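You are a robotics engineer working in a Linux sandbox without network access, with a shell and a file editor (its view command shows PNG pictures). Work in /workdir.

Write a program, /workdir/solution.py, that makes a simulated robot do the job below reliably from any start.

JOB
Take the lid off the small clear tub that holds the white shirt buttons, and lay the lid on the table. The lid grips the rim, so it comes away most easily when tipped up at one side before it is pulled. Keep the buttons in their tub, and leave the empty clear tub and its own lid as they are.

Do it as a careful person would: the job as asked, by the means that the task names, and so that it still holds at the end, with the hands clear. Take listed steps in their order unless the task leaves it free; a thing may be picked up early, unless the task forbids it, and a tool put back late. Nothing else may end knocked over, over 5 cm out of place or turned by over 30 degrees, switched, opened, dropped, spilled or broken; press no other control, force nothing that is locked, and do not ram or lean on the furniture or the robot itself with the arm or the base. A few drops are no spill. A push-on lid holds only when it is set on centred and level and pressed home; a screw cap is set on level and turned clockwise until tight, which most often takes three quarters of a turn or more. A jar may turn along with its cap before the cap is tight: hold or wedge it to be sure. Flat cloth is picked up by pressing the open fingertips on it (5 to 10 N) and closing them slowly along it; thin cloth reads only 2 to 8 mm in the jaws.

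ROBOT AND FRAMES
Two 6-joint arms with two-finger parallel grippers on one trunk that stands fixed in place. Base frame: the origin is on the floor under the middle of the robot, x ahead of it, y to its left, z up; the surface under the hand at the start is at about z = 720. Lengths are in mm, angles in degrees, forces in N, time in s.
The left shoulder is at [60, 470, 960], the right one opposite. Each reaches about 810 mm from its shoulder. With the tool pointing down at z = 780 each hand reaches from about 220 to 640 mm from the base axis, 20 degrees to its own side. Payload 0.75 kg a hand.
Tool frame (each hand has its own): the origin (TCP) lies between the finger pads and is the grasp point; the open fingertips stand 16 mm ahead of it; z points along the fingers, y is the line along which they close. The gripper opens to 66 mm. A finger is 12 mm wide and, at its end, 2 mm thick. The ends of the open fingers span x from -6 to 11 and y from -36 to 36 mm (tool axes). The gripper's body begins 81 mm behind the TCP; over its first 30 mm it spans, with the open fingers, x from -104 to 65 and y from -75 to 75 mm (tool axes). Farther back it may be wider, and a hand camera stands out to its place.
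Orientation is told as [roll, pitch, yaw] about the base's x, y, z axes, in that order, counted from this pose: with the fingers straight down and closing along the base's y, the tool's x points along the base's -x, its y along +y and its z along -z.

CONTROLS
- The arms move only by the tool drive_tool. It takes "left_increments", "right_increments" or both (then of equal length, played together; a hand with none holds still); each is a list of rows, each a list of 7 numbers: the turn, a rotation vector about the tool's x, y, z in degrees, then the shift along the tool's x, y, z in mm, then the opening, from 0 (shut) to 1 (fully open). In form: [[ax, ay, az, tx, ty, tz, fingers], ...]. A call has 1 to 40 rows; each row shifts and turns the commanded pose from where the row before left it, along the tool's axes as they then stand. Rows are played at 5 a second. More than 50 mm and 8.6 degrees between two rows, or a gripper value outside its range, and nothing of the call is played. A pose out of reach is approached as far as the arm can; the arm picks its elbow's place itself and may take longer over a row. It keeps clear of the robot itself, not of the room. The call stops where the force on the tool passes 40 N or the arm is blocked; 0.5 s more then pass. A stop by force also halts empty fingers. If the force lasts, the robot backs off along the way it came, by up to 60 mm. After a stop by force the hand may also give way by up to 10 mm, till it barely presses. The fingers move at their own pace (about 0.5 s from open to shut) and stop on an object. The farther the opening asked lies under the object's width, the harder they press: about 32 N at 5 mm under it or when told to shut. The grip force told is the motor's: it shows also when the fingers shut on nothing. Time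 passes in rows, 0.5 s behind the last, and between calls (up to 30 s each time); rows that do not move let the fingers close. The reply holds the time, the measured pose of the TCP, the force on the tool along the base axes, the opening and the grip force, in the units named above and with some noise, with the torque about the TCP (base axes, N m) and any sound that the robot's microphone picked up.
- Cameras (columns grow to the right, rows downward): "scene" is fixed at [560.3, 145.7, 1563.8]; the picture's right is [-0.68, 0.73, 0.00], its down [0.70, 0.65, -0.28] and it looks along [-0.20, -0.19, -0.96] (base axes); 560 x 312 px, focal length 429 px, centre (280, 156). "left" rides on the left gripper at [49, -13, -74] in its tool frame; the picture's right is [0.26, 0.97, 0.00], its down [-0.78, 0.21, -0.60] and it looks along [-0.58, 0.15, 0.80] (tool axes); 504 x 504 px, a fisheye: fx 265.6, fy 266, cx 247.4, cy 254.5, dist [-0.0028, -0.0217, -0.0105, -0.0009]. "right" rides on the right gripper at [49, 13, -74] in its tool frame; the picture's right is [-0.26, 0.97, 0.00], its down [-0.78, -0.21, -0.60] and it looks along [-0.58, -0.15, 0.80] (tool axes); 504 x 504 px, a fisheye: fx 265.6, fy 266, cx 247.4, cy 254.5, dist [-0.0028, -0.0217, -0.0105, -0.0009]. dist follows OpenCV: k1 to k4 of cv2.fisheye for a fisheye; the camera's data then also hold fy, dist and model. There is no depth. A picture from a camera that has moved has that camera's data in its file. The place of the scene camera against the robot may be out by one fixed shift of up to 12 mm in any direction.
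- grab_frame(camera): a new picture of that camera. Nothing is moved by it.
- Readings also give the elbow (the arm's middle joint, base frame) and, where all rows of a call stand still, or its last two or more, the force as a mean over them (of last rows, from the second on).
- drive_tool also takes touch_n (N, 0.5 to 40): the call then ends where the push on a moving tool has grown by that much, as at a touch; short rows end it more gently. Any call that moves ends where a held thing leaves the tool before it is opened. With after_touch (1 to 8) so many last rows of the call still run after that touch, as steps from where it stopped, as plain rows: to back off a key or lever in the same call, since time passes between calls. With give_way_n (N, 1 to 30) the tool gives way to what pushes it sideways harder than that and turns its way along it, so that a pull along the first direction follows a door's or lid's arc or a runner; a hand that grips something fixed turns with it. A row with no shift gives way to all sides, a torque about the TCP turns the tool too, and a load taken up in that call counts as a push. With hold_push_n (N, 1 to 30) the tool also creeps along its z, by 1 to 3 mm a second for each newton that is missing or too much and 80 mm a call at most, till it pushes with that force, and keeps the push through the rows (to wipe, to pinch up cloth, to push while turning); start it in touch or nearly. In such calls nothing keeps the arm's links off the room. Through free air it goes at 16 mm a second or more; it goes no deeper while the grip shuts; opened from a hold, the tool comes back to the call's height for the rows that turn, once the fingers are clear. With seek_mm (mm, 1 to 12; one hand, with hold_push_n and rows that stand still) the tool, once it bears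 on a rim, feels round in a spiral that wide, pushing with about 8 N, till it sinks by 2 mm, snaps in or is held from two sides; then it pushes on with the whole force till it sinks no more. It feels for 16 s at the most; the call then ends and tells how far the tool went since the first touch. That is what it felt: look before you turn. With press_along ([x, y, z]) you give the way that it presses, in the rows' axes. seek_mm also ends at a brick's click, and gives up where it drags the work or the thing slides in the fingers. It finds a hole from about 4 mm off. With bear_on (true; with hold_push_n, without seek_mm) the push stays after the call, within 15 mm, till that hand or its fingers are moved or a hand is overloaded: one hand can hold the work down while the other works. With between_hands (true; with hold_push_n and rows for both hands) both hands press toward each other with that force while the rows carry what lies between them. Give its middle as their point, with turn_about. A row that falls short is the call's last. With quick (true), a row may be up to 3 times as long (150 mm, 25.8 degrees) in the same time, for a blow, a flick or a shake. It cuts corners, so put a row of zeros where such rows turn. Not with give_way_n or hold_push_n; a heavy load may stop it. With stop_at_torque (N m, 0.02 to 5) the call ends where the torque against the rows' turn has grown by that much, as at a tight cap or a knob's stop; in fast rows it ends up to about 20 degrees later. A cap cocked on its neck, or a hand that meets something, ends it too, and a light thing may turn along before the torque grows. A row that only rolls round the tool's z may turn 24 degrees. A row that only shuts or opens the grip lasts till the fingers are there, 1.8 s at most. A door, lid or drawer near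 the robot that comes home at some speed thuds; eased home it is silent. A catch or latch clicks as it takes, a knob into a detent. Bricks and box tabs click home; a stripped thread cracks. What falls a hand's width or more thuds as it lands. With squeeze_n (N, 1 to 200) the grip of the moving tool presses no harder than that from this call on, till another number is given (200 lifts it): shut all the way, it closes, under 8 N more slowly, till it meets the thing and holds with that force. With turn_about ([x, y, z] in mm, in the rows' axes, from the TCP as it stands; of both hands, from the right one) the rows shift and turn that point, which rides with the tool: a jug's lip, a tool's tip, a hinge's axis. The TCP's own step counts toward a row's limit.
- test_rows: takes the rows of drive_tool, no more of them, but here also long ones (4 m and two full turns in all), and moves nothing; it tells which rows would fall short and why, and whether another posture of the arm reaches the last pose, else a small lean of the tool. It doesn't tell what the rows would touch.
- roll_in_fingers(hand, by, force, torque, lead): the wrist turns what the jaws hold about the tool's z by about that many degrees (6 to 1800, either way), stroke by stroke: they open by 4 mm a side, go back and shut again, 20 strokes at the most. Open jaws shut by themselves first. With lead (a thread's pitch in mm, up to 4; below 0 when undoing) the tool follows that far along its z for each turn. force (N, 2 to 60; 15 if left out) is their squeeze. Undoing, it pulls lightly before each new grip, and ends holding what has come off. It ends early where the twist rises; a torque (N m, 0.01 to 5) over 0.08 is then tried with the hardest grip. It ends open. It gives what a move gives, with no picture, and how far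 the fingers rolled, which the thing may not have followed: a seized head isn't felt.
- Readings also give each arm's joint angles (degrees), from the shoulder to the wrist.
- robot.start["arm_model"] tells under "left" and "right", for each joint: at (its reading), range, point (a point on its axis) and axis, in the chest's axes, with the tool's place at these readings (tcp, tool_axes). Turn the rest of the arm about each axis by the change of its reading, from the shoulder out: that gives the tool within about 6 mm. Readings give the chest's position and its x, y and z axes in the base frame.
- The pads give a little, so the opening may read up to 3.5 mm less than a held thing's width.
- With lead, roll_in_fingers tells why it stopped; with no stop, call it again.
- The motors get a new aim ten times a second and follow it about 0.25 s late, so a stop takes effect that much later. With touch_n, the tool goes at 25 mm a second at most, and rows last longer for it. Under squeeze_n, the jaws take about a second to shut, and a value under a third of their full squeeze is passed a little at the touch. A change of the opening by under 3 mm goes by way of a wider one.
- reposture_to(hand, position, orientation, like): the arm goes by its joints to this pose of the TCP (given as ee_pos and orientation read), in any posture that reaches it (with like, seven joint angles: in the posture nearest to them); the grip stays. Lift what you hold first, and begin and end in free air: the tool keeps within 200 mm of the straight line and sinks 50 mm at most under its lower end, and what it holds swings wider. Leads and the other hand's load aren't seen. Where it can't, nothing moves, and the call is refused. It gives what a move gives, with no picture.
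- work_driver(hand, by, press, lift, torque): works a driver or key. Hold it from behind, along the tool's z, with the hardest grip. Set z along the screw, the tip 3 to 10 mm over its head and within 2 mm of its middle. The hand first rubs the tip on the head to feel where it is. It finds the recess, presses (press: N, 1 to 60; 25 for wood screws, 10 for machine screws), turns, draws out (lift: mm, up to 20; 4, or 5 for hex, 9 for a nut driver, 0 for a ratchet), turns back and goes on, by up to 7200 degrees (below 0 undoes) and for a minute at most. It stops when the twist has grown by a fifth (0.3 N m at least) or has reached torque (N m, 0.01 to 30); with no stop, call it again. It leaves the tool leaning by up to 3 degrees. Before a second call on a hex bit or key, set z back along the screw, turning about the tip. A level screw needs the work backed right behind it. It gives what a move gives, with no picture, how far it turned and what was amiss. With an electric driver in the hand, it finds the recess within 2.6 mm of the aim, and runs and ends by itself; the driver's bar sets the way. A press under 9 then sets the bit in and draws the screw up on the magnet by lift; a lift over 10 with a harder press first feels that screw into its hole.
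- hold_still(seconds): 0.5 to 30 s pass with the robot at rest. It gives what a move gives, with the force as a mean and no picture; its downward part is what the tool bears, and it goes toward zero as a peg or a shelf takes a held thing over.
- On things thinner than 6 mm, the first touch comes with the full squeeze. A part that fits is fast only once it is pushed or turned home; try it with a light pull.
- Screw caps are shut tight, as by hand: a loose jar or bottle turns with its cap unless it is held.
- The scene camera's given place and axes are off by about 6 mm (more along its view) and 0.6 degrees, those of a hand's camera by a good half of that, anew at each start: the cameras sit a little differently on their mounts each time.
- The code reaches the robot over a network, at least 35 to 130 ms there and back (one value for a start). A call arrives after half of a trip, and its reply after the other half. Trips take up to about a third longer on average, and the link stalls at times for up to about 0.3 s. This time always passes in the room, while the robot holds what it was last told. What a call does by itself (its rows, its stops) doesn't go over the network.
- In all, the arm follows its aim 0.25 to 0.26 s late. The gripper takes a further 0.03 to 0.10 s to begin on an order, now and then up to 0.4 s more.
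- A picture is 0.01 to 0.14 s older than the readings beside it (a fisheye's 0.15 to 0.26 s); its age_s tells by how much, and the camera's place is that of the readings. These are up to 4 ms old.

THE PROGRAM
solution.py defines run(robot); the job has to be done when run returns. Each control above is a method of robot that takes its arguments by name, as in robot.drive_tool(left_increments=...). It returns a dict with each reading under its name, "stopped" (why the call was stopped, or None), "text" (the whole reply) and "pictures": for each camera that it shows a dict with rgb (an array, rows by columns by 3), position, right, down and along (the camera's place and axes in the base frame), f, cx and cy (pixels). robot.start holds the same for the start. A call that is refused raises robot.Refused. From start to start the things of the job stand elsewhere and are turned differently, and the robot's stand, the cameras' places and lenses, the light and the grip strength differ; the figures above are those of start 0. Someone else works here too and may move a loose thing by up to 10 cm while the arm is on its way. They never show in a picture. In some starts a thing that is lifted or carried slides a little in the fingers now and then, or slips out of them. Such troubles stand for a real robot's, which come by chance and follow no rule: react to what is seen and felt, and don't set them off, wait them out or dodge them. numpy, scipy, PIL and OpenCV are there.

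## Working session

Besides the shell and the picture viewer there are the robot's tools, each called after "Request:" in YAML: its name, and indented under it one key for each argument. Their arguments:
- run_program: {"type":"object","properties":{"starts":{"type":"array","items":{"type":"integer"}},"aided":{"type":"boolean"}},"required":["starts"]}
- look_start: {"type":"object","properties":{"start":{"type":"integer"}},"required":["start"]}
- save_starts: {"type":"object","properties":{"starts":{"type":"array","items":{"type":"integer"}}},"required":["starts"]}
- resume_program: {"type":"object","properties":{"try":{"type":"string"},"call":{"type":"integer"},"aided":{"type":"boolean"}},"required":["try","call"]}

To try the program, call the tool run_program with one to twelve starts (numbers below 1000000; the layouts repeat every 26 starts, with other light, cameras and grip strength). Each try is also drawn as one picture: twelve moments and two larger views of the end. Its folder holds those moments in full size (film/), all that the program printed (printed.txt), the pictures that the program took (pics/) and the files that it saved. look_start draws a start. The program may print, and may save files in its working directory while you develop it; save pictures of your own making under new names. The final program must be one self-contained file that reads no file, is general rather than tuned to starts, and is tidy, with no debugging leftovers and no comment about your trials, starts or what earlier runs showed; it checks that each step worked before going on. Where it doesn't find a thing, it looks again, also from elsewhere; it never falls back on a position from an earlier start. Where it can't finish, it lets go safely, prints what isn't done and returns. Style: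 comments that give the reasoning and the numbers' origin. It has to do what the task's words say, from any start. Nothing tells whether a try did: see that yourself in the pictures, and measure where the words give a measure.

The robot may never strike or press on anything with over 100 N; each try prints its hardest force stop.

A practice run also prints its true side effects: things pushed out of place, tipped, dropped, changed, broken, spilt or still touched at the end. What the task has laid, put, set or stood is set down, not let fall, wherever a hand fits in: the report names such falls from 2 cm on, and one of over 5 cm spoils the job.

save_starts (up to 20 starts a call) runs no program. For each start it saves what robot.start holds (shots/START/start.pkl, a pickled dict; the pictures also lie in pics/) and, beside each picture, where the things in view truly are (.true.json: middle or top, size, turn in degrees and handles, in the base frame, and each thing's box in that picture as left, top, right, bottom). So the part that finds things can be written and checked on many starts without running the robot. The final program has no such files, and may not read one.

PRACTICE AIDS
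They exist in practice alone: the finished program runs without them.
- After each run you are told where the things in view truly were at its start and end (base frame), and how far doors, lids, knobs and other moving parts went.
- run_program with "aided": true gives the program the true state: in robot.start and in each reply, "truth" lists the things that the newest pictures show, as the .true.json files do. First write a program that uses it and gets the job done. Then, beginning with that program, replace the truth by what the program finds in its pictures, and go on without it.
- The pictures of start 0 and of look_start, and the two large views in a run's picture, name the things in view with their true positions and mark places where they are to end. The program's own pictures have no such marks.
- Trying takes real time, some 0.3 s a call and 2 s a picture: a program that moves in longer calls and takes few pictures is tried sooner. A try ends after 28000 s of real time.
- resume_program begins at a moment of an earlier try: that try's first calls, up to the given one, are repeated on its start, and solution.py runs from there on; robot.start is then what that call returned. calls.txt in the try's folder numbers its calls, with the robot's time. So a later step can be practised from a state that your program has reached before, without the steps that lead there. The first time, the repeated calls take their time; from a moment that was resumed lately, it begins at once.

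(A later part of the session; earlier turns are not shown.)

Request:
run_program:
  starts: [152,153,154,155,156,157,158,159,160,161,162,163]

```text
start 152: the program ran to its end; ended at 156 s after 88 calls; force stops 0; side effects: none; picture: runs/036_start152/film.png
truly, at the start (base frame, mm): shirt button tub middle [560.0, 29.0, 782.0], turned 0.0 degrees; white table top [570.0, 115.0, 720.0], turned -90.0 degrees; shirt button tub lid middle [560.0, 29.0, 801.0], turned 0.0 degrees; 12.5 mm flower button middle [506.0, 353.0, 730.0], turned 52.0 degrees; 11 mm shirt button middle [562.0, 47.0, 766.0], turned 50.0 degrees; 15 mm domed button middle [486.0, 361.0, 727.0], turned -26.0 degrees; 11 mm shirt button middle [547.0, 32.0, 766.0], turned -8.0 degrees; 15 mm domed button middle [499.0, 362.0, 729.0], turned 84.0 degrees; 15 mm flower button middle [496.0, 360.0, 726.0], turned 81.0 degrees; 12.5 mm button middle [512.0, 354.0, 726.0], turned 176.0 degrees; 10 mm button middle [526.0, 355.0, 731.0], turned -140.0 degrees; 12.5 mm button middle [508.0, 365.0, 730.0], turned -54.0 degrees; 12.5 mm domed button middle [540.0, 355.0, 734.0], turned -161.0 degrees; 15 mm button middle [498.0, 374.0, 730.0], turned 48.0 degrees; 12.5 mm button middle [535.0, 353.0, 729.0], turned 42.0 degrees; 11 mm shirt button middle [576.0, 44.0, 766.0], turned 82.0 degrees
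truly, at the end (base frame, mm): shirt button tub middle [554.0, 34.0, 782.0], turned 5.0 degrees; white table top [570.0, 115.0, 720.0], turned -90.0 degrees; 11 mm shirt button middle [549.0, 50.0, 766.0], turned -3.0 degrees; shirt button tub lid middle [420.0, 57.0, 723.0], turned 2.0 degrees; 12.5 mm flower button middle [506.0, 353.0, 730.0], turned 52.0 degrees; 15 mm domed button middle [486.0, 361.0, 727.0], turned -26.0 degrees; 11 mm shirt button middle [546.0, 36.0, 766.0], turned -8.0 degrees; 11 mm shirt button middle [563.0, 48.0, 766.0], turned 51.0 degrees; 15 mm flower button middle [496.0, 360.0, 726.0], turned 81.0 degrees; 15 mm domed button middle [499.0, 362.0, 729.0], turned 84.0 degrees; 12.5 mm button middle [512.0, 354.0, 726.0], turned 176.0 degrees; 10 mm button middle [526.0, 355.0, 731.0], turned -140.0 degrees; 12.5 mm button middle [508.0, 365.0, 730.0], turned -54.0 degrees; 15 mm button middle [498.0, 374.0, 730.0], turned 48.0 degrees; 12.5 mm domed button middle [540.0, 355.0, 734.0], turned -161.0 degrees; 12.5 mm button middle [535.0, 353.0, 729.0], turned 42.0 degrees

start 153: the program ran to its end; ended at 257 s after 131 calls; force stops 0; side effects: none; picture: runs/036_start153/film.png
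truly, at the start (base frame, mm): shirt button tub middle [560.0, 79.0, 782.0], turned 0.0 degrees; white table top [570.0, 165.0, 720.0], turned -90.0 degrees; 12.5 mm flower button middle [505.0, 403.0, 730.0], turned 52.0 degrees; 15 mm domed button middle [485.0, 411.0, 727.0], turned -26.0 degrees; 15 mm domed button middle [499.0, 413.0, 729.0], turned 84.0 degrees; 15 mm flower button middle [495.0, 410.0, 726.0], turned 81.0 degrees; 12.5 mm button middle [508.0, 415.0, 730.0], turned -53.0 degrees; 10 mm button middle [526.0, 405.0, 731.0], turned -140.0 degrees; 15 mm button middle [498.0, 424.0, 730.0], turned 48.0 degrees; 12.5 mm domed button middle [540.0, 405.0, 734.0], turned -161.0 degrees; 10 mm button middle [486.0, 430.0, 728.0], turned -159.0 degrees; 15 mm flower button middle [515.0, 426.0, 730.0], turned 102.0 degrees; 12.5 mm button middle [520.0, 416.0, 728.0], turned -97.0 degrees; 15 mm flower button middle [531.0, 423.0, 731.0], turned -61.0 degrees; 15 mm domed button middle [547.0, 408.0, 732.0], turned 43.0 degrees; mixed button tub middle [543.0, 433.0, 745.0], turned -93.0 degrees
truly, at the end (base frame, mm): shirt button tub middle [565.0, 75.0, 782.0], turned 0.0 degrees; white table top [570.0, 165.0, 720.0], turned -90.0 degrees; 12.5 mm flower button middle [505.0, 403.0, 730.0], turned 52.0 degrees; 15 mm domed button middle [485.0, 411.0, 727.0], turned -26.0 degrees; 15 mm domed button middle [499.0, 413.0, 729.0], turned 84.0 degrees; 15 mm flower button middle [495.0, 410.0, 726.0], turned 81.0 degrees; 12.5 mm button middle [508.0, 415.0, 730.0], turned -53.0 degrees; 10 mm button middle [526.0, 405.0, 731.0], turned -140.0 degrees; 15 mm button middle [498.0, 424.0, 730.0], turned 48.0 degrees; 12.5 mm button middle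 [512.0, 405.0, 726.0], turned 176.0 degrees; 10 mm button middle [486.0, 430.0, 728.0], turned -159.0 degrees; 15 mm flower button middle [515.0, 426.0, 730.0], turned 102.0 degrees; 12.5 mm button middle [524.0, 407.0, 726.0], turned 144.0 degrees; 12.5 mm button middle [520.0, 416.0, 728.0], turned -97.0 degrees; 12.5 mm button middle [494.0, 427.0, 726.0], turned -141.0 degrees; 12.5 mm flower button middle [532.0, 418.0, 730.0], turned -122.0 degrees
truly, parts that move: scale tare button slides from 0 (shut) to 2 (open) mm: -0 at the start, -0 to -0 on the way, -0 at the end

start 154: the program ran to its end; ended at 156 s after 86 calls; force stops 0; side effects: none; picture: runs/036_start154/film.png
truly, at the start (base frame, mm): shirt button tub middle [560.0, 79.0, 782.0], turned 0.0 degrees; white table top [570.0, 165.0, 720.0], turned -90.0 degrees; scale middle [392.0, -260.0, 729.0], turned -87.0 degrees; shirt button tub lid middle [560.0, 79.0, 801.0], turned 0.0 degrees; 11 mm shirt button middle [572.0, 61.0, 766.0], turned 41.0 degrees; 11 mm shirt button middle [548.0, 98.0, 766.0], turned -6.0 degrees; 11 mm shirt button middle [573.0, 79.0, 766.0], turned 41.0 degrees; scale tare button middle [309.0, -319.0, 739.0], slid to -0.0 (shut 0.0, open 2.0); sorting tub lid middle [590.0, 80.0, 758.0], turned -90.0 degrees; sorting tub middle [590.0, 80.0, 740.0], turned -90.0 degrees; 12.5 mm flower button middle [506.0, 403.0, 730.0], turned 52.0 degrees; 15 mm domed button middle [486.0, 411.0, 727.0], turned -26.0 degrees; 15 mm flower button middle [496.0, 410.0, 726.0], turned 81.0 degrees; 15 mm domed button middle [499.0, 412.0, 729.0], turned 84.0 degrees; 12.5 mm button middle [512.0, 404.0, 726.0], turned 176.0 degrees; 10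 mm button middle [526.0, 405.0, 731.0], turned -140.0 degrees
truly, at the end (base frame, mm): shirt button tub middle [562.0, 73.0, 782.0], turned -4.0 degrees; white table top [570.0, 165.0, 720.0], turned -90.0 degrees; scale middle [392.0, -260.0, 729.0], turned -87.0 degrees; 11 mm shirt button middle [545.0, 57.0, 766.0], turned -8.0 degrees; 11 mm shirt button middle [557.0, 57.0, 766.0], turned 69.0 degrees; 11 mm shirt button middle [572.0, 54.0, 766.0], turned 35.0 degrees; 11 mm shirt button middle [548.0, 76.0, 766.0], turned -14.0 degrees; shirt button tub lid middle [423.0, 92.0, 723.0], turned -3.0 degrees; 11 mm shirt button middle [561.0, 71.0, 766.0], turned 53.0 degrees; 11 mm shirt button middle [549.0, 91.0, 766.0], turned -9.0 degrees; 11 mm shirt button middle [574.0, 72.0, 766.0], turned 35.0 degrees; 11 mm shirt button middle [562.0, 90.0, 766.0], turned 46.0 degrees; scale tare button middle [309.0, -319.0, 739.0], slid to -0.0 (shut 0.0, open 2.0); 11 mm shirt button middle [577.0, 86.0, 766.0], turned 77.0 degrees; sorting tub lid middle [590.0, 80.0, 758.0], turned -90.0 degrees; sorting tub middle [590.0, 80.0, 740.0], turned -90.0 degrees
truly, parts that move: scale tare button slides from 0 (shut) to 2 (open) mm: -0 at the start, -0 to -0 on the way, -0 at the end

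start 155: the program ran to its end; ended at 162 s after 88 calls; force stops 0; side effects: none; picture: runs/036_start155/film.png
truly, at the start (base frame, mm): shirt button tub middle [560.0, 79.0, 782.0], turned 0.0 degrees; white table top [570.0, 165.0, 720.0], turned -90.0 degrees; shirt button tub lid middle [560.0, 79.0, 801.0], turned 0.0 degrees; 11 mm shirt button middle [576.0, 94.0, 766.0], turned 82.0 degrees; 11 mm shirt button middle [572.0, 61.0, 766.0], turned 41.0 degrees; sorting tub lid middle [590.0, 80.0, 758.0], turned -90.0 degrees; sorting tub middle [590.0, 80.0, 740.0], turned -90.0 degrees; mixed button tub middle [543.0, 433.0, 745.0], turned -93.0 degrees; mixed button tub lid middle [547.0, 437.0, 723.0], turned -93.0 degrees; 12.5 mm button middle [471.0, 516.0, 722.0], turned -70.0 degrees; 12.5 mm button middle [492.0, 538.0, 722.0], turned -90.0 degrees; scale tare button middle [487.0, -358.0, 739.0], slid to -0.0 (shut 0.0, open 2.0); 12.5 mm button middle [466.0, 557.0, 722.0], turned -50.0 degrees; scale middle [570.0, -298.0, 729.0], turned -87.0 degrees
truly, at the end (base frame, mm): shirt button tub middle [560.0, 75.0, 782.0], turned -2.0 degrees; white table top [570.0, 165.0, 720.0], turned -90.0 degrees; shirt button tub lid middle [424.0, 109.0, 723.0], turned -2.0 degrees; 11 mm shirt button middle [546.0, 114.0, 766.0], turned -11.0 degrees; 11 mm shirt button middle [560.0, 112.0, 766.0], turned 44.0 degrees; 11 mm shirt button middle [546.0, 92.0, 766.0], turned -12.0 degrees; 11 mm shirt button middle [543.0, 67.0, 766.0], turned -7.0 degrees; 11 mm shirt button middle [576.0, 105.0, 766.0], turned 75.0 degrees; 11 mm shirt button middle [560.0, 83.0, 766.0], turned 54.0 degrees; 11 mm shirt button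 middle [557.0, 67.0, 766.0], turned 70.0 degrees; 11 mm shirt button middle [574.0, 85.0, 766.0], turned 35.0 degrees; 11 mm shirt button middle [572.0, 63.0, 766.0], turned 38.0 degrees; sorting tub lid middle [590.0, 80.0, 758.0], turned -90.0 degrees; 12.5 mm flower button middle [486.0, 442.0, 728.0], turned -63.0 degrees; sorting tub middle [590.0, 80.0, 740.0], turned -90.0 degrees; mixed button tub middle [543.0, 433.0, 745.0], turned -93.0 degrees
truly, parts that move: scale tare button slides from 0 (shut) to 2 (open) mm: -0 at the start, -0 to -0 on the way, -0 at the end

start 156: the program ran to its end; ended at 152 s after 84 calls; force stops 0; side effects: none; picture: runs/036_start156/film.png
truly, at the start (base frame, mm): shirt button tub middle [560.0, 79.0, 782.0], turned 0.0 degrees; white table top [570.0, 165.0, 720.0], turned -90.0 degrees; 12.5 mm flower button middle [505.0, 403.0, 730.0], turned 52.0 degrees; 15 mm domed button middle [485.0, 411.0, 727.0], turned -26.0 degrees; 15 mm domed button middle [499.0, 413.0, 729.0], turned 84.0 degrees; 15 mm flower button middle [495.0, 410.0, 726.0], turned 81.0 degrees; 12.5 mm button middle [508.0, 415.0, 730.0], turned -53.0 degrees; 15 mm button middle [498.0, 424.0, 730.0], turned 48.0 degrees; 10 mm button middle [486.0, 430.0, 728.0], turned -159.0 degrees; 12.5 mm domed button middle [540.0, 405.0, 734.0], turned -161.0 degrees; 15 mm flower button middle [515.0, 426.0, 730.0], turned 102.0 degrees; 12.5 mm button middle [520.0, 416.0, 728.0], turned -97.0 degrees; 12.5 mm flower button middle [486.0, 442.0, 728.0], turned -63.0 degrees; 15 mm flower button middle [531.0, 423.0, 731.0], turned -61.0 degrees; 15 mm flower button middle [519.0, 437.0, 733.0], turned -81.0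 degrees; mixed button tub middle [543.0, 433.0, 745.0], turned -93.0 degrees
truly, at the end (base frame, mm): shirt button tub middle [562.0, 73.0, 782.0], turned -2.0 degrees; white table top [570.0, 165.0, 720.0], turned -90.0 degrees; 12.5 mm flower button middle [505.0, 403.0, 730.0], turned 52.0 degrees; 15 mm domed button middle [485.0, 411.0, 727.0], turned -26.0 degrees; 15 mm domed button middle [499.0, 413.0, 729.0], turned 84.0 degrees; 15 mm flower button middle [495.0, 410.0, 726.0], turned 81.0 degrees; 12.5 mm button middle [508.0, 415.0, 730.0], turned -53.0 degrees; 15 mm button middle [498.0, 424.0, 730.0], turned 48.0 degrees; 10 mm button middle [486.0, 430.0, 728.0], turned -159.0 degrees; 12.5 mm domed button middle [540.0, 405.0, 734.0], turned -161.0 degrees; 15 mm flower button middle [515.0, 426.0, 730.0], turned 102.0 degrees; 12.5 mm flower button middle [513.0, 426.0, 727.0], turned -52.0 degrees; 15 mm flower button middle [531.0, 423.0, 731.0], turned -61.0 degrees; 15 mm flower button middle [519.0, 437.0, 733.0], turned -81.0 degrees; mixed button tub middle [543.0, 433.0, 745.0], turned -93.0 degrees; 12.5 mm button middle [531.0, 442.0, 733.0], turned 28.0 degrees

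start 157: the program ran to its end; ended at 160 s after 87 calls; force stops 0; side effects: none; picture: runs/036_start157/film.png
truly, at the start (base frame, mm): shirt button tub middle [560.0, 79.0, 782.0], turned 0.0 degrees; white table top [570.0, 165.0, 720.0], turned -90.0 degrees; shirt button tub lid middle [560.0, 79.0, 801.0], turned 0.0 degrees; 12.5 mm flower button middle [506.0, 403.0, 730.0], turned 52.0 degrees; 15 mm domed button middle [486.0, 411.0, 727.0], turned -26.0 degrees; 15 mm domed button middle [499.0, 412.0, 729.0], turned 84.0 degrees; 15 mm flower button middle [496.0, 410.0, 726.0], turned 81.0 degrees; 12.5 mm button middle [512.0, 404.0, 726.0], turned 176.0 degrees; 12.5 mm button middle [508.0, 415.0, 730.0], turned -54.0 degrees; 10 mm button middle [526.0, 405.0, 731.0], turned -140.0 degrees; 15 mm button middle [498.0, 424.0, 730.0], turned 48.0 degrees; 10 mm button middle [486.0, 430.0, 728.0], turned -159.0 degrees; 12.5 mm domed button middle [540.0, 405.0, 734.0], turned -161.0 degrees; 12.5 mm button middle [535.0, 403.0, 729.0], turned 42.0 degrees; 12.5 mm button middle [524.0, 407.0, 726.0], turned 144.0 degrees; 12.5 mm button middle [520.0, 416.0, 728.0], turned -97.0 degrees
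truly, at the end (base frame, mm): shirt button tub middle [562.0, 76.0, 782.0], turned 1.0 degrees; white table top [570.0, 165.0, 720.0], turned -90.0 degrees; 12.5 mm flower button middle [506.0, 403.0, 730.0], turned 52.0 degrees; 15 mm domed button middle [486.0, 411.0, 727.0], turned -26.0 degrees; shirt button tub lid middle [427.0, 93.0, 723.0], turned 4.0 degrees; 15 mm flower button middle [496.0, 410.0, 726.0], turned 81.0 degrees; 15 mm domed button middle [499.0, 412.0, 729.0], turned 84.0 degrees; 11 mm shirt button middle [550.0, 94.0, 766.0], turned -4.0 degrees; 12.5 mm button middle [512.0, 404.0, 726.0], turned 176.0 degrees; 12.5 mm button middle [508.0, 415.0, 730.0], turned -54.0 degrees; 15 mm button middle [498.0, 424.0, 730.0], turned 48.0 degrees; 10 mm button middle [486.0, 430.0, 728.0], turned -159.0 degrees; 11 mm shirt button middle [563.0, 93.0, 766.0], turned 51.0 degrees; 12.5 mm domed button middle [540.0, 405.0, 734.0], turned -161.0 degrees; 12.5 mm button middle [524.0, 407.0, 726.0], turned 144.0 degrees; 11 mm shirt button middle [549.0, 78.0, 766.0], turned -7.0 degrees
truly, parts that move: scale tare button slides from 0 (shut) to 2 (open) mm: -0 at the start, -0 to -0 on the way, -0 at the end

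start 158: the program ran to its end; ended at 156 s after 86 calls; force stops 0; side effects: none; picture: runs/036_start158/film.png
truly, at the start (base frame, mm): shirt button tub middle [560.0, 29.0, 782.0], turned 0.0 degrees; white table top [570.0, 115.0, 720.0], turned -90.0 degrees; 15 mm domed button middle [486.0, 361.0, 727.0], turned -26.0 degrees; 15 mm domed button middle [499.0, 362.0, 729.0], turned 84.0 degrees; 12.5 mm button middle [508.0, 365.0, 730.0], turned -54.0 degrees; 15 mm button middle [498.0, 374.0, 730.0], turned 48.0 degrees; 10 mm button middle [486.0, 380.0, 728.0], turned -159.0 degrees; 12.5 mm domed button middle [540.0, 355.0, 734.0], turned -161.0 degrees; 15 mm flower button middle [515.0, 376.0, 730.0], turned 102.0 degrees; 12.5 mm flower button middle [486.0, 392.0, 728.0], turned -63.0 degrees; 15 mm flower button middle [531.0, 373.0, 731.0], turned -61.0 degrees; 15 mm flower button middle [519.0, 387.0, 733.0], turned -81.0 degrees; mixed button tub middle [543.0, 383.0, 745.0], turned -93.0 degrees; 12.5 mm domed button middle [504.0, 396.0, 730.0], turned 135.0 degrees; 12.5 mm domed button middle [493.0, 402.0, 727.0], turned 167.0 degrees; 12.5 mm button middle [531.0, 391.0, 733.0], turned 28.0 degrees
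truly, at the end (base frame, mm): shirt button tub middle [565.0, 20.0, 782.0], turned 0.0 degrees; white table top [570.0, 115.0, 720.0], turned -90.0 degrees; 15 mm domed button middle [486.0, 361.0, 727.0], turned -26.0 degrees; 15 mm domed button middle [499.0, 362.0, 729.0], turned 84.0 degrees; 15 mm flower button middle [496.0, 360.0, 726.0], turned 81.0 degrees; 15 mm button middle [498.0, 374.0, 730.0], turned 48.0 degrees; 10 mm button middle [486.0, 380.0, 728.0], turned -159.0 degrees; 12.5 mm button middle [494.0, 377.0, 726.0], turned -141.0 degrees; 12.5 mm flower button middle [486.0, 392.0, 728.0], turned -63.0 degrees; 12.5 mm flower button middle [495.0, 390.0, 726.0], turned 36.0 degrees; mixed button tub middle [543.0, 383.0, 745.0], turned -93.0 degrees; 12.5 mm domed button middle [493.0, 402.0, 727.0], turned 167.0 degrees; 12.5 mm flower button middle [487.0, 413.0, 728.0], turned -12.0 degrees; mixed button tub lid middle [547.0, 387.0, 723.0], turned -93.0 degrees; shirt button tub lid middle [429.0, 53.0, 723.0], turned -1.0 degrees; 11 mm shirt button middle [553.0, 35.0, 766.0], turned -5.0 degrees
truly, parts that move: scale tare button slides from 0 (shut) to 2 (open) mm: -0 at the start, -0 to -0 on the way, -0 at the end

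start 159: the program ran to its end; ended at 157 s after 86 calls; force stops 0; side effects: none; picture: runs/036_start159/film.png
truly, at the start (base frame, mm): shirt button tub middle [560.0, 79.0, 782.0], turned 0.0 degrees; white table top [570.0, 165.0, 720.0], turned -90.0 degrees; shirt button tub lid middle [560.0, 79.0, 801.0], turned 0.0 degrees; 11 mm shirt button middle [544.0, 63.0, 766.0], turned -4.0 degrees; 12.5 mm flower button middle [506.0, 403.0, 730.0], turned 52.0 degrees; 15 mm domed button middle [486.0, 411.0, 727.0], turned -26.0 degrees; 10 mm button middle [526.0, 405.0, 731.0], turned -140.0 degrees; 15 mm domed button middle [499.0, 412.0, 729.0], turned 84.0 degrees; 12.5 mm button middle [508.0, 415.0, 730.0], turned -54.0 degrees; 12.5 mm domed button middle [540.0, 405.0, 734.0], turned -161.0 degrees; 15 mm button middle [498.0, 424.0, 730.0], turned 48.0 degrees; 11 mm shirt button middle [557.0, 64.0, 766.0], turned 74.0 degrees; 12.5 mm button middle [512.0, 404.0, 726.0], turned 176.0 degrees; mixed button tub middle [543.0, 433.0, 745.0], turned -93.0 degrees; 12.5 mm button middle [535.0, 403.0, 729.0], turned 42.0 degrees; 15 mm flower button middle [515.0, 426.0, 730.0], turned 102.0 degrees
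truly, at the end (base frame, mm): shirt button tub middle [566.0, 70.0, 782.0], turned 3.0 degrees; white table top [570.0, 165.0, 720.0], turned -90.0 degrees; 11 mm shirt button middle [552.0, 54.0, 766.0], turned -1.0 degrees; 15 mm domed button middle [486.0, 411.0, 727.0], turned -26.0 degrees; 15 mm domed button middle [499.0, 412.0, 729.0], turned 84.0 degrees; 12.5 mm domed button middle [540.0, 405.0, 734.0], turned -161.0 degrees; 11 mm shirt button middle [565.0, 54.0, 766.0], turned 77.0 degrees; mixed button tub middle [543.0, 433.0, 745.0], turned -93.0 degrees; shirt button tub lid middle [425.0, 88.0, 723.0], turned 3.0 degrees; 15 mm domed button middle [547.0, 408.0, 732.0], turned 43.0 degrees; 15 mm flower button middle [531.0, 423.0, 731.0], turned -61.0 degrees; 12.5 mm flower button middle [535.0, 403.0, 726.0], turned 172.0 degrees; 15 mm flower button middle [561.0, 402.0, 732.0], turned -62.0 degrees; 11 mm shirt button middle [554.0, 73.0, 766.0], turned -5.0 degrees; 15 mm button middle [560.0, 402.0, 729.0], turned -164.0 degrees; 11 mm shirt button middle [580.0, 53.0, 766.0], turned 44.0 degrees
truly, parts that move: scale tare button slides from 0 (shut) to 2 (open) mm: -0 at the start, -0 to -0 on the way, -0 at the end

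start 160: the program ran to its end; ended at 253 s after 133 calls; force stops 0; side effects: none; picture: runs/036_start160/film.png
truly, at the start (base frame, mm): shirt button tub middle [560.0, 79.0, 782.0], turned 0.0 degrees; white table top [570.0, 165.0, 720.0], turned -90.0 degrees; 12.5 mm flower button middle [506.0, 403.0, 730.0], turned 52.0 degrees; 15 mm domed button middle [486.0, 411.0, 727.0], turned -26.0 degrees; 15 mm domed button middle [499.0, 412.0, 729.0], turned 84.0 degrees; 12.5 mm button middle [508.0, 415.0, 730.0], turned -54.0 degrees; 12.5 mm domed button middle [540.0, 405.0, 734.0], turned -161.0 degrees; 15 mm button middle [498.0, 424.0, 730.0], turned 48.0 degrees; 12.5 mm button middle [520.0, 416.0, 728.0], turned -97.0 degrees; 15 mm domed button middle [547.0, 408.0, 732.0], turned 43.0 degrees; 10 mm button middle [486.0, 430.0, 728.0], turned -159.0 degrees; 15 mm flower button middle [515.0, 426.0, 730.0], turned 102.0 degrees; 15 mm flower button middle [561.0, 402.0, 732.0], turned -62.0 degrees; 15 mm flower button middle [531.0, 423.0, 731.0], turned -61.0 degrees; 15 mm button middle [560.0, 402.0, 729.0], turned -164.0 degrees; mixed button tub middle [543.0, 433.0, 745.0], turned -93.0 degrees
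truly, at the end (base frame, mm): shirt button tub middle [563.0, 65.0, 782.0], turned 0.0 degrees; white table top [570.0, 165.0, 720.0], turned -90.0 degrees; 15 mm domed button middle [486.0, 411.0, 727.0], turned -26.0 degrees; 15 mm domed button middle [499.0, 412.0, 729.0], turned 84.0 degrees; 15 mm flower button middle [496.0, 410.0, 726.0], turned 81.0 degrees; 15 mm button middle [498.0, 424.0, 730.0], turned 48.0 degrees; 15 mm domed button middle [547.0, 408.0, 732.0], turned 43.0 degrees; 15 mm flower button middle [515.0, 426.0, 730.0], turned 102.0 degrees; 12.5 mm button middle [494.0, 427.0, 726.0], turned -141.0 degrees; 15 mm flower button middle [531.0, 423.0, 731.0], turned -61.0 degrees; 15 mm button middle [560.0, 402.0, 729.0], turned -164.0 degrees; mixed button tub middle [543.0, 433.0, 745.0], turned -93.0 degrees; 15 mm flower button middle [519.0, 437.0, 733.0], turned -81.0 degrees; 12.5 mm domed button middle [508.0, 438.0, 727.0], turned -159.0 degrees; 12.5 mm button middle [565.0, 401.0, 726.0], turned -41.0 degrees; 12.5 mm domed button middle [506.0, 443.0, 728.0], turned -147.0 degrees
truly, parts that move: scale tare button slides from 0 (shut) to 2 (open) mm: -0 at the start, -0 to -0 on the way, -0 at the end

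start 161: the program ran to its end; ended at 157 s after 87 calls; force stops 0; side effects: none; picture: runs/036_start161/film.png
truly, at the start (base frame, mm): shirt button tub middle [560.0, 29.0, 782.0], turned 0.0 degrees; white table top [570.0, 115.0, 720.0], turned -90.0 degrees; shirt button tub lid middle [560.0, 29.0, 801.0], turned 0.0 degrees; 11 mm shirt button middle [548.0, 48.0, 766.0], turned -6.0 degrees; 15 mm domed button middle [486.0, 361.0, 727.0], turned -26.0 degrees; 15 mm flower button middle [496.0, 360.0, 726.0], turned 81.0 degrees; sorting tub lid middle [590.0, 30.0, 758.0], turned -90.0 degrees; 15 mm domed button middle [499.0, 362.0, 729.0], turned 84.0 degrees; 15 mm button middle [498.0, 374.0, 730.0], turned 48.0 degrees; 10 mm button middle [486.0, 380.0, 728.0], turned -159.0 degrees; scale middle [430.0, -310.0, 729.0], turned -87.0 degrees; 12.5 mm flower button middle [486.0, 392.0, 728.0], turned -63.0 degrees; sorting tub middle [590.0, 30.0, 740.0], turned -90.0 degrees; 12.5 mm flower button middle [495.0, 390.0, 726.0], turned 36.0 degrees; 12.5 mm domed button middle [504.0, 396.0, 730.0], turned 135.0 degrees; mixed button tub middle [543.0, 383.0, 745.0], turned -93.0 degrees
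truly, at the end (base frame, mm): shirt button tub middle [563.0, 17.0, 782.0], turned -2.0 degrees; white table top [570.0, 115.0, 720.0], turned -90.0 degrees; shirt button tub lid middle [426.0, 47.0, 723.0], turned -6.0 degrees; 11 mm shirt button middle [550.0, 34.0, 766.0], turned -2.0 degrees; 11 mm shirt button middle [550.0, 18.0, 766.0], turned -4.0 degrees; 11 mm shirt button middle [564.0, 33.0, 766.0], turned 53.0 degrees; 11 mm shirt button middle [564.0, 13.0, 766.0], turned 60.0 degrees; 11 mm shirt button middle [549.0, -3.0, 766.0], turned 1.0 degrees; 11 mm shirt button middle [578.0, 31.0, 766.0], turned 84.0 degrees; 15 mm domed button middle [486.0, 361.0, 727.0], turned -26.0 degrees; 12.5 mm flower button middle [506.0, 353.0, 730.0], turned 52.0 degrees; 11 mm shirt button middle [576.0, 15.0, 766.0], turned 43.0 degrees; 11 mm shirt button middle [561.0, -2.0, 766.0], turned 78.0 degrees; 15 mm flower button middle [496.0, 360.0, 726.0], turned 81.0 degrees; 15 mm domed button middle [499.0, 362.0, 729.0], turned 84.0 degrees; sorting tub lid middle [590.0, 30.0, 758.0], turned -90.0 degrees
truly, parts that move: third left notions cabinet drawer slides from 0 (shut) to 125 (open) mm: 0 at the start, 0 to 0 on the way, 0 at the end; scale tare button slides from 0 (shut) to 2 (open) mm: -0 at the start, -0 to -0 on the way, -0 at the end

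start 162: the program ran to its end; ended at 159 s after 85 calls; force stops 0; side effects: none; picture: runs/036_start162/film.png
truly, at the start (base frame, mm): shirt button tub middle [560.0, 79.0, 782.0], turned 0.0 degrees; white table top [570.0, 165.0, 720.0], turned -90.0 degrees; shirt button tub lid middle [560.0, 79.0, 801.0], turned 0.0 degrees; 11 mm shirt button middle [576.0, 94.0, 766.0], turned 82.0 degrees; 12.5 mm flower button middle [505.0, 403.0, 730.0], turned 52.0 degrees; 15 mm domed button middle [485.0, 411.0, 727.0], turned -26.0 degrees; 11 mm shirt button middle [544.0, 64.0, 766.0], turned -4.0 degrees; 15 mm domed button middle [499.0, 413.0, 729.0], turned 84.0 degrees; 15 mm flower button middle [495.0, 410.0, 726.0], turned 81.0 degrees; 10 mm button middle [526.0, 405.0, 731.0], turned -140.0 degrees; 12.5 mm button middle [512.0, 405.0, 726.0], turned 176.0 degrees; 12.5 mm button middle [508.0, 415.0, 730.0], turned -53.0 degrees; 12.5 mm domed button middle [540.0, 405.0, 734.0], turned -161.0 degrees; 12.5 mm button middle [535.0, 403.0, 729.0], turned 42.0 degrees; 15 mm button middle [498.0, 424.0, 730.0], turned 48.0 degrees; 12.5 mm button middle [524.0, 407.0, 726.0], turned 144.0 degrees
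truly, at the end (base frame, mm): shirt button tub middle [563.0, 70.0, 782.0], turned -1.0 degrees; white table top [570.0, 165.0, 720.0], turned -90.0 degrees; 11 mm shirt button middle [551.0, 88.0, 766.0], turned -6.0 degrees; shirt button tub lid middle [424.0, 94.0, 723.0], turned 2.0 degrees; 12.5 mm flower button middle [505.0, 403.0, 730.0], turned 52.0 degrees; 11 mm shirt button middle [565.0, 87.0, 766.0], turned 49.0 degrees; 15 mm domed button middle [485.0, 411.0, 727.0], turned -26.0 degrees; 11 mm shirt button middle [550.0, 73.0, 766.0], turned -9.0 degrees; 15 mm flower button middle [495.0, 410.0, 726.0], turned 81.0 degrees; 15 mm domed button middle [499.0, 413.0, 729.0], turned 84.0 degrees; 12.5 mm button middle [512.0, 405.0, 726.0], turned 176.0 degrees; 10 mm button middle [526.0, 405.0, 731.0], turned -140.0 degrees; 12.5 mm button middle [508.0, 415.0, 730.0], turned -53.0 degrees; 11 mm shirt button middle [580.0, 83.0, 766.0], turned 81.0 degrees; 12.5 mm domed button middle [540.0, 405.0, 734.0], turned -161.0 degrees; 12.5 mm button middle [535.0, 403.0, 729.0], turned 42.0 degrees
truly, parts that move: scale tare button slides from 0 (shut) to 2 (open) mm: -0 at the start, -0 to -0 on the way, -0 at the end

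start 163: the program ran to its end; ended at 156 s after 83 calls; force stops 0; side effects: none; picture: runs/036_start163/film.png
truly, at the start (base frame, mm): shirt button tub middle [560.0, 29.0, 782.0], turned 0.0 degrees; white table top [570.0, 115.0, 720.0], turned -90.0 degrees; shirt button tub lid middle [560.0, 29.0, 801.0], turned 0.0 degrees; 11 mm shirt button middle [544.0, 13.0, 766.0], turned -4.0 degrees; 11 mm shirt button middle [572.0, 11.0, 766.0], turned 41.0 degrees; 11 mm shirt button middle [562.0, 47.0, 766.0], turned 50.0 degrees; 11 mm shirt button middle [573.0, 29.0, 766.0], turned 41.0 degrees; scale middle [432.0, -310.0, 729.0], turned -87.0 degrees; sorting tub lid middle [590.0, 30.0, 758.0], turned -90.0 degrees; scale tare button middle [349.0, -369.0, 739.0], slid to -0.0 (shut 0.0, open 2.0); sorting tub middle [590.0, 30.0, 740.0], turned -90.0 degrees; 15 mm domed button middle [486.0, 361.0, 727.0], turned -26.0 degrees; 12.5 mm flower button middle [506.0, 353.0, 730.0], turned 52.0 degrees; 15 mm flower button middle [496.0, 360.0, 726.0], turned 81.0 degrees; 15 mm domed button middle [499.0, 362.0, 729.0], turned 84.0 degrees; 12.5 mm button middle [512.0, 354.0, 726.0], turned 176.0 degrees
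truly, at the end (base frame, mm): shirt button tub middle [557.0, 23.0, 782.0], turned 0.0 degrees; white table top [570.0, 115.0, 720.0], turned -90.0 degrees; shirt button tub lid middle [419.0, 46.0, 723.0], turned 2.0 degrees; 11 mm shirt button middle [543.0, 7.0, 766.0], turned -5.0 degrees; 11 mm shirt button middle [555.0, 6.0, 766.0], turned 74.0 degrees; 11 mm shirt button middle [547.0, 25.0, 766.0], turned -8.0 degrees; 11 mm shirt button middle [559.0, 20.0, 766.0], turned 57.0 degrees; 11 mm shirt button middle [548.0, 41.0, 766.0], turned -7.0 degrees; 11 mm shirt button middle [570.0, 4.0, 766.0], turned 41.0 degrees; 11 mm shirt button middle [561.0, 39.0, 766.0], turned 50.0 degrees; 11 mm shirt button middle [572.0, 21.0, 766.0], turned 40.0 degrees; scale middle [432.0, -310.0, 729.0], turned -87.0 degrees; 11 mm shirt button middle [576.0, 36.0, 766.0], turned 81.0 degrees; sorting tub lid middle [590.0, 30.0, 758.0], turned -90.0 degrees; scale tare button middle [349.0, -369.0, 739.0], slid to -0.0 (shut 0.0, open 2.0); sorting tub middle [590.0, 30.0, 740.0], turned -90.0 degrees
truly, parts that move: scale tare button slides from 0 (shut) to 2 (open) mm: -0 at the start, -0 to -0 on the way, -0 at the end
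```

```bash
cd /workdir && python3 dev/rise.py '036*'; for s in 153 160; do echo == $s; grep -v '^gap' runs/036_start$s/dbg.txt | sed -n '/pried/,/Setback/p' | cut -c1-200; done
```

```text
036_start152 z0 18,16 rise >> heard: snap 4,2 12,8 14,11 pop@20 15,6 F12,-16 jam -0.3 pinch 4.8 laid 0.41 [-0.1 -10.8 
     q 36 20 46 31 34 37 29 23 28 33 31 31 33 30
036_start153 z0 18,18 rise 6,5 14,10 14,14 pop@16 14,9 F13,-19 jam -1.2 pinch 0.0 Setback: the jaws did not shut on the lid's panel jam 0.0 pinch 2.1 laid 0.44 [2.9 -3.6 
     q 40 21 47 36 40 41 37 30 36 38 41 36 41 26 33 24 27 46 32 31 34 30 35 40 36
036_start154 z0 18,18 rise 6,5 12,11 14,14 pop@16 14,9 F10,-6 jam -0.6 pinch 1.9 laid 0.38 [8.2 -8.6 
     q 38 15 18 45 35 36 48 31 23 27 34 34 46 43 33
036_start155 z0 15,19 rise 4,6 9,20 9,24 pop@24 8,20 F11,-11 jam -1.4 pinch 2.1 laid 0.45 [3. 3.6 
     q 36 21 50 34 38 41 32 28 30 36 46 42 31
036_start156 z0 17,18 rise 5,7 12,14 13,18 pop@12 13,12 F15,-15 jam 0.5 pinch 2.4 laid 0.34 [12.3 0.8 
     q 39 15 47 31 32 43 37 38 32 36 46 45 33
036_start157 z0 15,17 rise 7,6 12,16 12,23 pop@20 12,18 F12,-13 jam -0.2 pinch 1.8 laid 0.35 [16.1 -4.5 
     q 37 25 46 34 36 40 37 34 36 37 43 41 32
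036_start158 z0 18,16 rise >> heard: snap 7,2 20,7 22,8 pop@20 22,3 F11,-12 jam -0.1 pinch 2.3 laid 0.34 [-0. 6.7 
     q 39 21 49 35 40 43 34 33 38 41 44 38 34
036_start159 z0 15,18 rise 7,6 11,14 13,16 pop@20 14,11 F15,-12 jam 0.0 pinch 1.8 laid 0.45 [10. 0.9 
     q 43 26 18 24 20 48 31 33 40 39 33 35 39 47 44 35
036_start160 z0 16,17 rise 7,6 16,11 17,14 pop@16 17,8 F12,-11 jam 1.0 pinch 0.0 Setback: the jaws did not shut on the lid's panel jam -1.9 pinch 2.2 laid 0.4 [-9.1 8.3 
     q 39 20 23 17 15 16 41 31 35 43 29 28 32 33 33 44 43 38 22 41 29 35 32 37 44 40 33
036_start161 z0 18,17 rise 7,4 16,6 17,9 pop@16 17,3 F9,-12 jam -0.5 pinch 2.4 laid 0.42 [-3.8 0.4 
     q 44 24 42 31 36 42 32 26 28 33 39 45 42 32
036_start162 z0 17,18 rise 9,4 14,7 16,12 pop@16 16,6 F10,-20 jam -0.4 pinch 2.2 laid 0.46 [-1.1 -6.9 
     q 41 19 45 32 36 41 32 32 36 35 46 47 32
036_start163 z0 16,19 rise 6,4 14,12 15,15 pop@12 15,9 F17,-10 jam 0.3 pinch 2.2 laid 0.43 [10.3 2.5 
     q 43 26 18 44 31 38 31 32 37 39 34 45 44 36
== 153
* pried 57.1 L [ 24.   56.1  31.7 -10.4  56.3  31.3] F [ 2. 13. -3.] g 34.4 0.8 R [  0.7 -44.8  26.9  15.2 -50.7  44.8] F [ -6. -19.   1.] g 23.8 0.2
* off 66.7 L [24.5 88.1 32.3 -9.5 88.3 31.9] F [ 22.  -6. -12.] g 34.0 0.1 R [  3.7 -67.9  30.5  18.4 -74.2  48.8] F [ 11.  10. -10.] g 24.3 0.0
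fit9 q0.36 (552.2 94.9 771.8; 1.3 -1.9 1.5) in lo (-1.0 -24.4 42.0; 0.0 0.0 89.3) lid (-0.6 -0.4 38.9; -0.7 0.2 1.1)
fit10 q0.38 (552.8 93.5 767.0; 0.1 -1.9 0.9) in lo (-1.3 -24.1 42.0; 0.0 0.0 89.5) lid (0.3 -1.0 39.6; -0.1 0.7 0.7)
* nudged 80.5 L [24.3 89.2 35.6 -9.7 89.4 35.1] F [10. -3. -7.] g 34.0 0.1 R [ -4.1 -55.1  34.7   3.3 -57.9  43.7] F [-12. -12.   8.] g 12.0 0.0
* blocked 84.5 L [24.3 89.2 36.8 -9.7 89.5 36.2] F [ 9. -3. -6.] g 34.0 0.0 R [ -2.9 -68.2  36.8   4.6 -71.2  45.7] F [ 3.  3. -4.] g 12.0 0.0
fit11 q0.41 (557.7 78.3 757.6; -0.0 0.1 -3.0) in lo (-1.6 -25.8 42.0; 0.0 0.0 89.9) lid (0.7 0.2 39.6; 0.3 -0.5 0.9)
fit12 q0.36 (557.6 78.5 760.9; -0.9 0.2 -4.6) in lo (-1.8 -24.4 42.0; 0.0 0.0 89.2) lid (0.1 0.2 38.8; 1.2 -0.7 3.0)
* under 100.0 L [ 3.4 51.4 26.1  3.6 45.2 55.5] F [-10.   4.   6.] g 30.0 0.0 R [ -2.9 -68.3  37.7   4.6 -71.3  46.6] F [ 1.  2. -2.] g 12.0 0.1
* hooked 104.2 L [ 6.8 52.6 58.1  6.9 46.4 87.4] F [ 20.  -6. -12.] g 30.0 0.0 R [ -2.8 -68.2  37.9   4.7 -71.2  46.8] F [ 2.  2. -2.] g 12.0 0.1
* half 106.9 L [ 2.4 27.5 64.6  2.5 22.7 94.2] F [-17.   7.   8.] g 30.0 0.0 R [ -2.8 -68.2  38.1   4.7 -71.2  47. ] F [ 1.  2. -2.] g 12.0 0.1
jam -1.2
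* tipped 108.5 L [ 3.9 16.1 66.8  3.9 11.7 96.5] F [-17.   7.   9.] g 30.0 0.1 R [ -2.8 -68.2  38.2   4.7 -71.2  47.1] F [ 1.  1. -2.] g 12.0 0.0
* narrow 110.3 L [ 4.8 16.4 70.2  4.8 14.9 81.1] F [-12.   4.   8.] g 11.0 0.1 R [ -2.8 -68.4  38.3   4.7 -71.4  47.2] F [ 0.  1. -2.] g 12.0 0.0
* pinched 113.2 L [ 5.8 15.8 74.8  5.8 15.8 74.8] F [-18.   4.   9.] g 0.0 6.5 R [ -4.8 -84.8  43.9   2.7 -87.7  52.9] F [ 11.  10. -12.] g 12.0 0.0
* unh 119.5 L [ 5.2 35.1 54.7  5.2  9.8 70.7] F [-22.  11.   2.] g 30.0 0.0 R [ -4.5 -85.   45.5   3.  -87.9  54.4] F [ 8.  8. -9.] g 12.0 0.0
* unh 121.9 L [ 3.3 54.5 50.6  3.5 29.1 66.6] F [ 25. -12.  -6.] g 30.0 0.1 R [ -4.4 -85.1  46.    3.1 -87.9  55. ] F [ 8.  7. -9.] g 12.0 0.1
* unh 124.3 L [ 1.8 77.2 49.5  1.8 51.7 65.3] F [ 24. -11.  -6.] g 30.0 0.0 R [ -4.4 -85.2  46.9   3.1 -88.1  55.8] F [ 6.  6. -8.] g 12.0 0.0
* unhooked 124.3 L [ 1.8 77.2 49.5  1.8 51.7 65.3] F [ 24. -11.  -6.] g 30.0 0.0 R [ -4.4 -85.2  46.9   3.1 -88.1  55.8] F [ 6.  6. -8.] g 12.0 0.0
Setback: the jaws did not shut on the lid's panel
== 160
* pried 65.4 L [ 20.5  53.5  33.  -13.5  54.1  32.8] F [-0. 12. -1.] g 34.1 0.2 R [ -3.2 -46.3  24.4  11.3 -52.1  42.4] F [  1. -11.  -2.] g 23.9 0.0
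* off 74.8 L [ 19.2  84.9  35.5 -14.9  85.4  35.7] F [ 20.  -5. -11.] g 34.1 0.1 R [ -1.9 -67.4  28.1  12.7 -73.3  46.4] F [ 12.  10. -12.] g 24.2 0.1
fit14 q0.33 (574.7 65.5 767.6; 2.0 1.3 -4.1) in lo (2.2 -27.0 42.0; 0.0 0.0 90.4) lid (0.0 -0.1 38.9; -0.2 0.4 0.9)
fit15 q0.33 (575.8 66.1 769.7; 2.9 1.3 -2.8) in lo (2.4 -28.4 42.0; 0.0 0.0 90.5) lid (1.1 0.3 40.8; 1.4 0.1 0.7)
* nudged 88.0 L [ 19.   85.5  38.7 -15.1  86.1  38.8] F [ 9. -2. -7.] g 34.1 0.0 R [ -3.1 -55.3  35.2   4.5 -58.3  44.2] F [-14. -13.   9.] g 12.1 0.1
* blocked 91.7 L [ 19.2  85.6  39.9 -14.9  86.2  39.9] F [ 8. -3. -7.] g 34.1 0.0 R [ -4.3 -67.8  35.2   3.2 -70.6  44.3] F [-0. -0. -2.] g 12.1 0.0
fit16 q0.44 (581.6 81.6 781.5; -4.5 1.9 3.3) in lo (0.7 -28.0 42.0; 0.0 0.0 90.5) lid (0.3 1.3 40.8; -0.1 0.2 -0.1)
fit17 q0.43 (584.1 86.9 780.5; -4.4 1.5 3.8) in lo (0.8 -28.8 42.0; 0.0 0.0 90.2) lid (0.8 2.1 40.9; 0.0 0.3 -0.0)
* under 107.9 L [ 4.3 53.  26.4  4.2 46.8 55.9] F [-15.   5.   8.] g 30.1 0.2 R [ -3.8 -67.7  36.6   3.7 -70.5  45.7] F [ 1.  1. -1.] g 12.1 0.0
* hooked 111.9 L [ 5.8 53.  56.8  5.7 46.7 86.3] F [ 18.  -4. -12.] g 30.1 0.0 R [ -3.7 -67.7  36.8   3.8 -70.5  45.9] F [ 0.  1. -1.] g 12.1 0.0
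* half 114.5 L [ 4.5 29.7 63.7  4.7 25.1 93.5] F [-16.   5.   8.] g 30.1 0.0 R [ -3.7 -67.7  36.9   3.8 -70.5  46. ] F [ 0.  1. -1.] g 12.1 0.1
jam 1.0
* tipped 116.3 L [ 4.6 17.6 66.7  4.7 13.2 96.5] F [-15.   6.   6.] g 30.1 0.0 R [ -3.5 -67.8  36.9   4.  -70.6  46. ] F [ 1.  0. -1.] g 12.1 0.1
* narrow 118.0 L [ 4.9 16.  69.7  4.8 14.5 81.1] F [-16.   5.   8.] g 11.5 0.1 R [ -3.5 -67.8  37.    4.  -70.6  46.1] F [ 2. -0. -2.] g 12.1 0.1
* pinched 120.8 L [ 5.  15.1 74.9  5.  15.1 74.9] F [-12.   4.   6.] g 0.0 1.0 R [ -4.2 -83.7  44.2   3.3 -86.5  53.3] F [ 13.  11. -12.] g 12.1 0.0
* unh 126.1 L [ 4.2 35.9 56.4  4.1 10.4 72.5] F [-22.   9.   2.] g 30.1 0.1 R [ -4.1 -84.2  45.5   3.4 -87.1  54.6] F [  9.   8. -10.] g 12.1 0.1
* unh 128.3 L [ 3.6 55.6 49.7  3.5 30.1 65.7] F [ 24. -11.  -6.] g 30.1 0.1 R [ -4.  -84.3  46.    3.5 -87.1  55.1] F [  7.   7. -10.] g 12.1 0.0
* unh 130.7 L [ 4.8 78.7 51.3  4.8 53.2 67.3] F [ 23. -10.  -5.] g 30.1 0.1 R [ -4.1 -84.2  46.8   3.5 -87.   55.9] F [ 6.  6. -9.] g 12.1 0.0
* unhooked 130.7 L [ 4.8 78.7 51.3  4.8 53.2 67.3] F [ 23. -10.  -5.] g 30.1 0.1 R [ -4.1 -84.2  46.8   3.5 -87.   55.9] F [ 6.  6. -9.] g 12.1 0.0
Setback: the jaws did not shut on the lid's panel
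```

```bash
cd /workdir && grep -l 'snap' runs/0[23]*/dbg.txt | tr '\n' ' '; echo; for s in 152 158; do grep -B2 -A3 'heard: snap' runs/036_start$s/dbg.txt | cut -c1-190; done; ls runs/036_start153 runs/036_start153/film | tr '\n' ' ' | cut -c1-1500; python3 - <<'E'
import cv2,glob,numpy as np
ims=[]
for s in (153,156,160,152):
    f=sorted(glob.glob(f'/workdir/runs/036_start{s}/pics/*scene*.png'))[-1]
    ims.append(cv2.resize(cv2.imread(f),None,fx=1.4,fy=1.4,interpolation=cv2.INTER_CUBIC))
cv2.imwrite('/workdir/pics/a.png',np.vstack([np.hstack(ims[:2]),np.hstack(ims[2:])]))
E
```

```text
runs/025_start4/dbg.txt runs/025_start8/dbg.txt runs/036_start152/dbg.txt runs/036_start158/dbg.txt 
fit9 q0.28 (578.6 25.7 755.0; 0.8 1.2 -2.4) in lo (0.9 -31.3 42.0; 0.0 0.0 90.0) 
* touch 49.2 L [ 19.6  53.1  18.2 -14.6  53.1  18. ] F [ 1. -0. -2.] g 34.2 0.0 R [ -1.1 -55.   16.4   4.2 -57.1  22.7] F [-5. -6. -1.] g 8.5 0.1
    >> heard: snap
* 5N 51.0 L [ 19.7  54.9  22.6 -14.5  55.1  22.4] F [ 1.  4. -8.] g 34.2 0.9 R [ -2.8 -50.6  18.8   2.4 -52.6  25. ] F [ -3.  -8. -10.] g 8.3 0.0
* 8N 53.3 L [ 20.2  55.9  29.7 -14.   56.4  29.5] F [-5.  8. -7.] g 34.2 0.2 R [ -3.9 -46.8  23.9   1.2 -48.7  30. ] F [ -3. -12. -11.] g 8.2 0.0
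* full 55.3 L [ 20.9  55.2  32.6 -13.3  55.9  32.2] F [-2. 13.  0.] g 34.2 0.1 R [ -3.6 -45.8  27.7   1.2 -47.6  33.5] F [ -1. -11.  -0.] g 7.8 0.1
fit8 q0.33 (562.1 28.9 769.4; 3.4 -0.2 -1.2) in lo (1.4 -31.2 42.0; 0.0 0.0 90.3) 
* touch 47.5 L [ 17.9  53.7  17.6 -16.1  53.8  17.5] F [-4.  1. -1.] g 34.0 0.1 R [ -3.7 -53.8  16.1   0.9 -55.5  21.5] F [-4. -4. -1.] g 7.3 0.2
    >> heard: snap
* 5N 49.4 L [ 19.4  53.3  24.2 -14.6  53.6  24.2] F [ 3.  3. -9.] g 34.0 0.4 R [ -2.9 -50.9  18.6   1.7 -52.6  24. ] F [ -1.  -8. -10.] g 7.3 0.1
* 8N 52.0 L [ 22.   51.6  37.2 -12.3  52.2  36.9] F [-7. 11. -4.] g 34.3 0.6 R [ -1.5 -48.7  23.5   3.1 -50.3  29. ] F [  2. -10. -12.] g 7.3 0.1
* full 54.0 L [ 22.   51.1  39.2 -12.3  51.7  39. ] F [ 2. 11. -2.] g 34.3 1.1 R [ -1.2 -48.2  24.6   3.4 -49.9  30. ] F [ -2. -12.   0.] g 7.3 0.0
runs/036_start153: calls.txt dbg.txt f01.pkl f02.pkl f03.pkl f04.pkl f05.pkl f06.pkl f07.pkl f08.pkl f09.pkl f10.pkl f11.pkl f12.pkl f13.pkl f14.pkl f15.pkl f16.pkl f17.pkl f18.pkl f19.pkl f20.pkl f21.pkl f22.pkl f23.pkl f24.pkl f26.pkl film film.png pics printed.txt s_100.0.txt s_104.2.txt s_106.9.txt s_108.5.txt s_110.3.txt s_113.2.txt s_119.5.txt s_121.9.txt s_124.3.txt s_182.2.txt s_186.2.txt s_201.3.txt s_205.3.txt s_207.8.txt s_209.6.txt s_211.7.txt s_214.5.txt s_217.2.txt s_224.2.txt s_228.7.txt s_232.8.txt s_235.8.txt s_48.4.txt s_50.3.txt s_52.4.txt s_54.4.txt s_57.1.txt s_66.7.txt s_80.5.txt s_84.5.txt solution.py v01.jpg v02.jpg v03.jpg v04.jpg v05.jpg v06.jpg v07.jpg v08.jpg v09.jpg v10.jpg v11.jpg v12.jpg v13.jpg v14.jpg v15.jpg v16.jpg v17.jpg v18.jpg v19.jpg v20.jpg v21.jpg v22.jpg v23.jpg v24.jpg v25.jpg v26.jpg  runs/036_start153/film: 00_0s.png 01_13s.png 02_34s.png 03_50s.png 04_69s.png 05_89s.png 06_113s.png 07_134s.png 08_168s.png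 09_201s.png 10_233s.png 11_257s.png 
```

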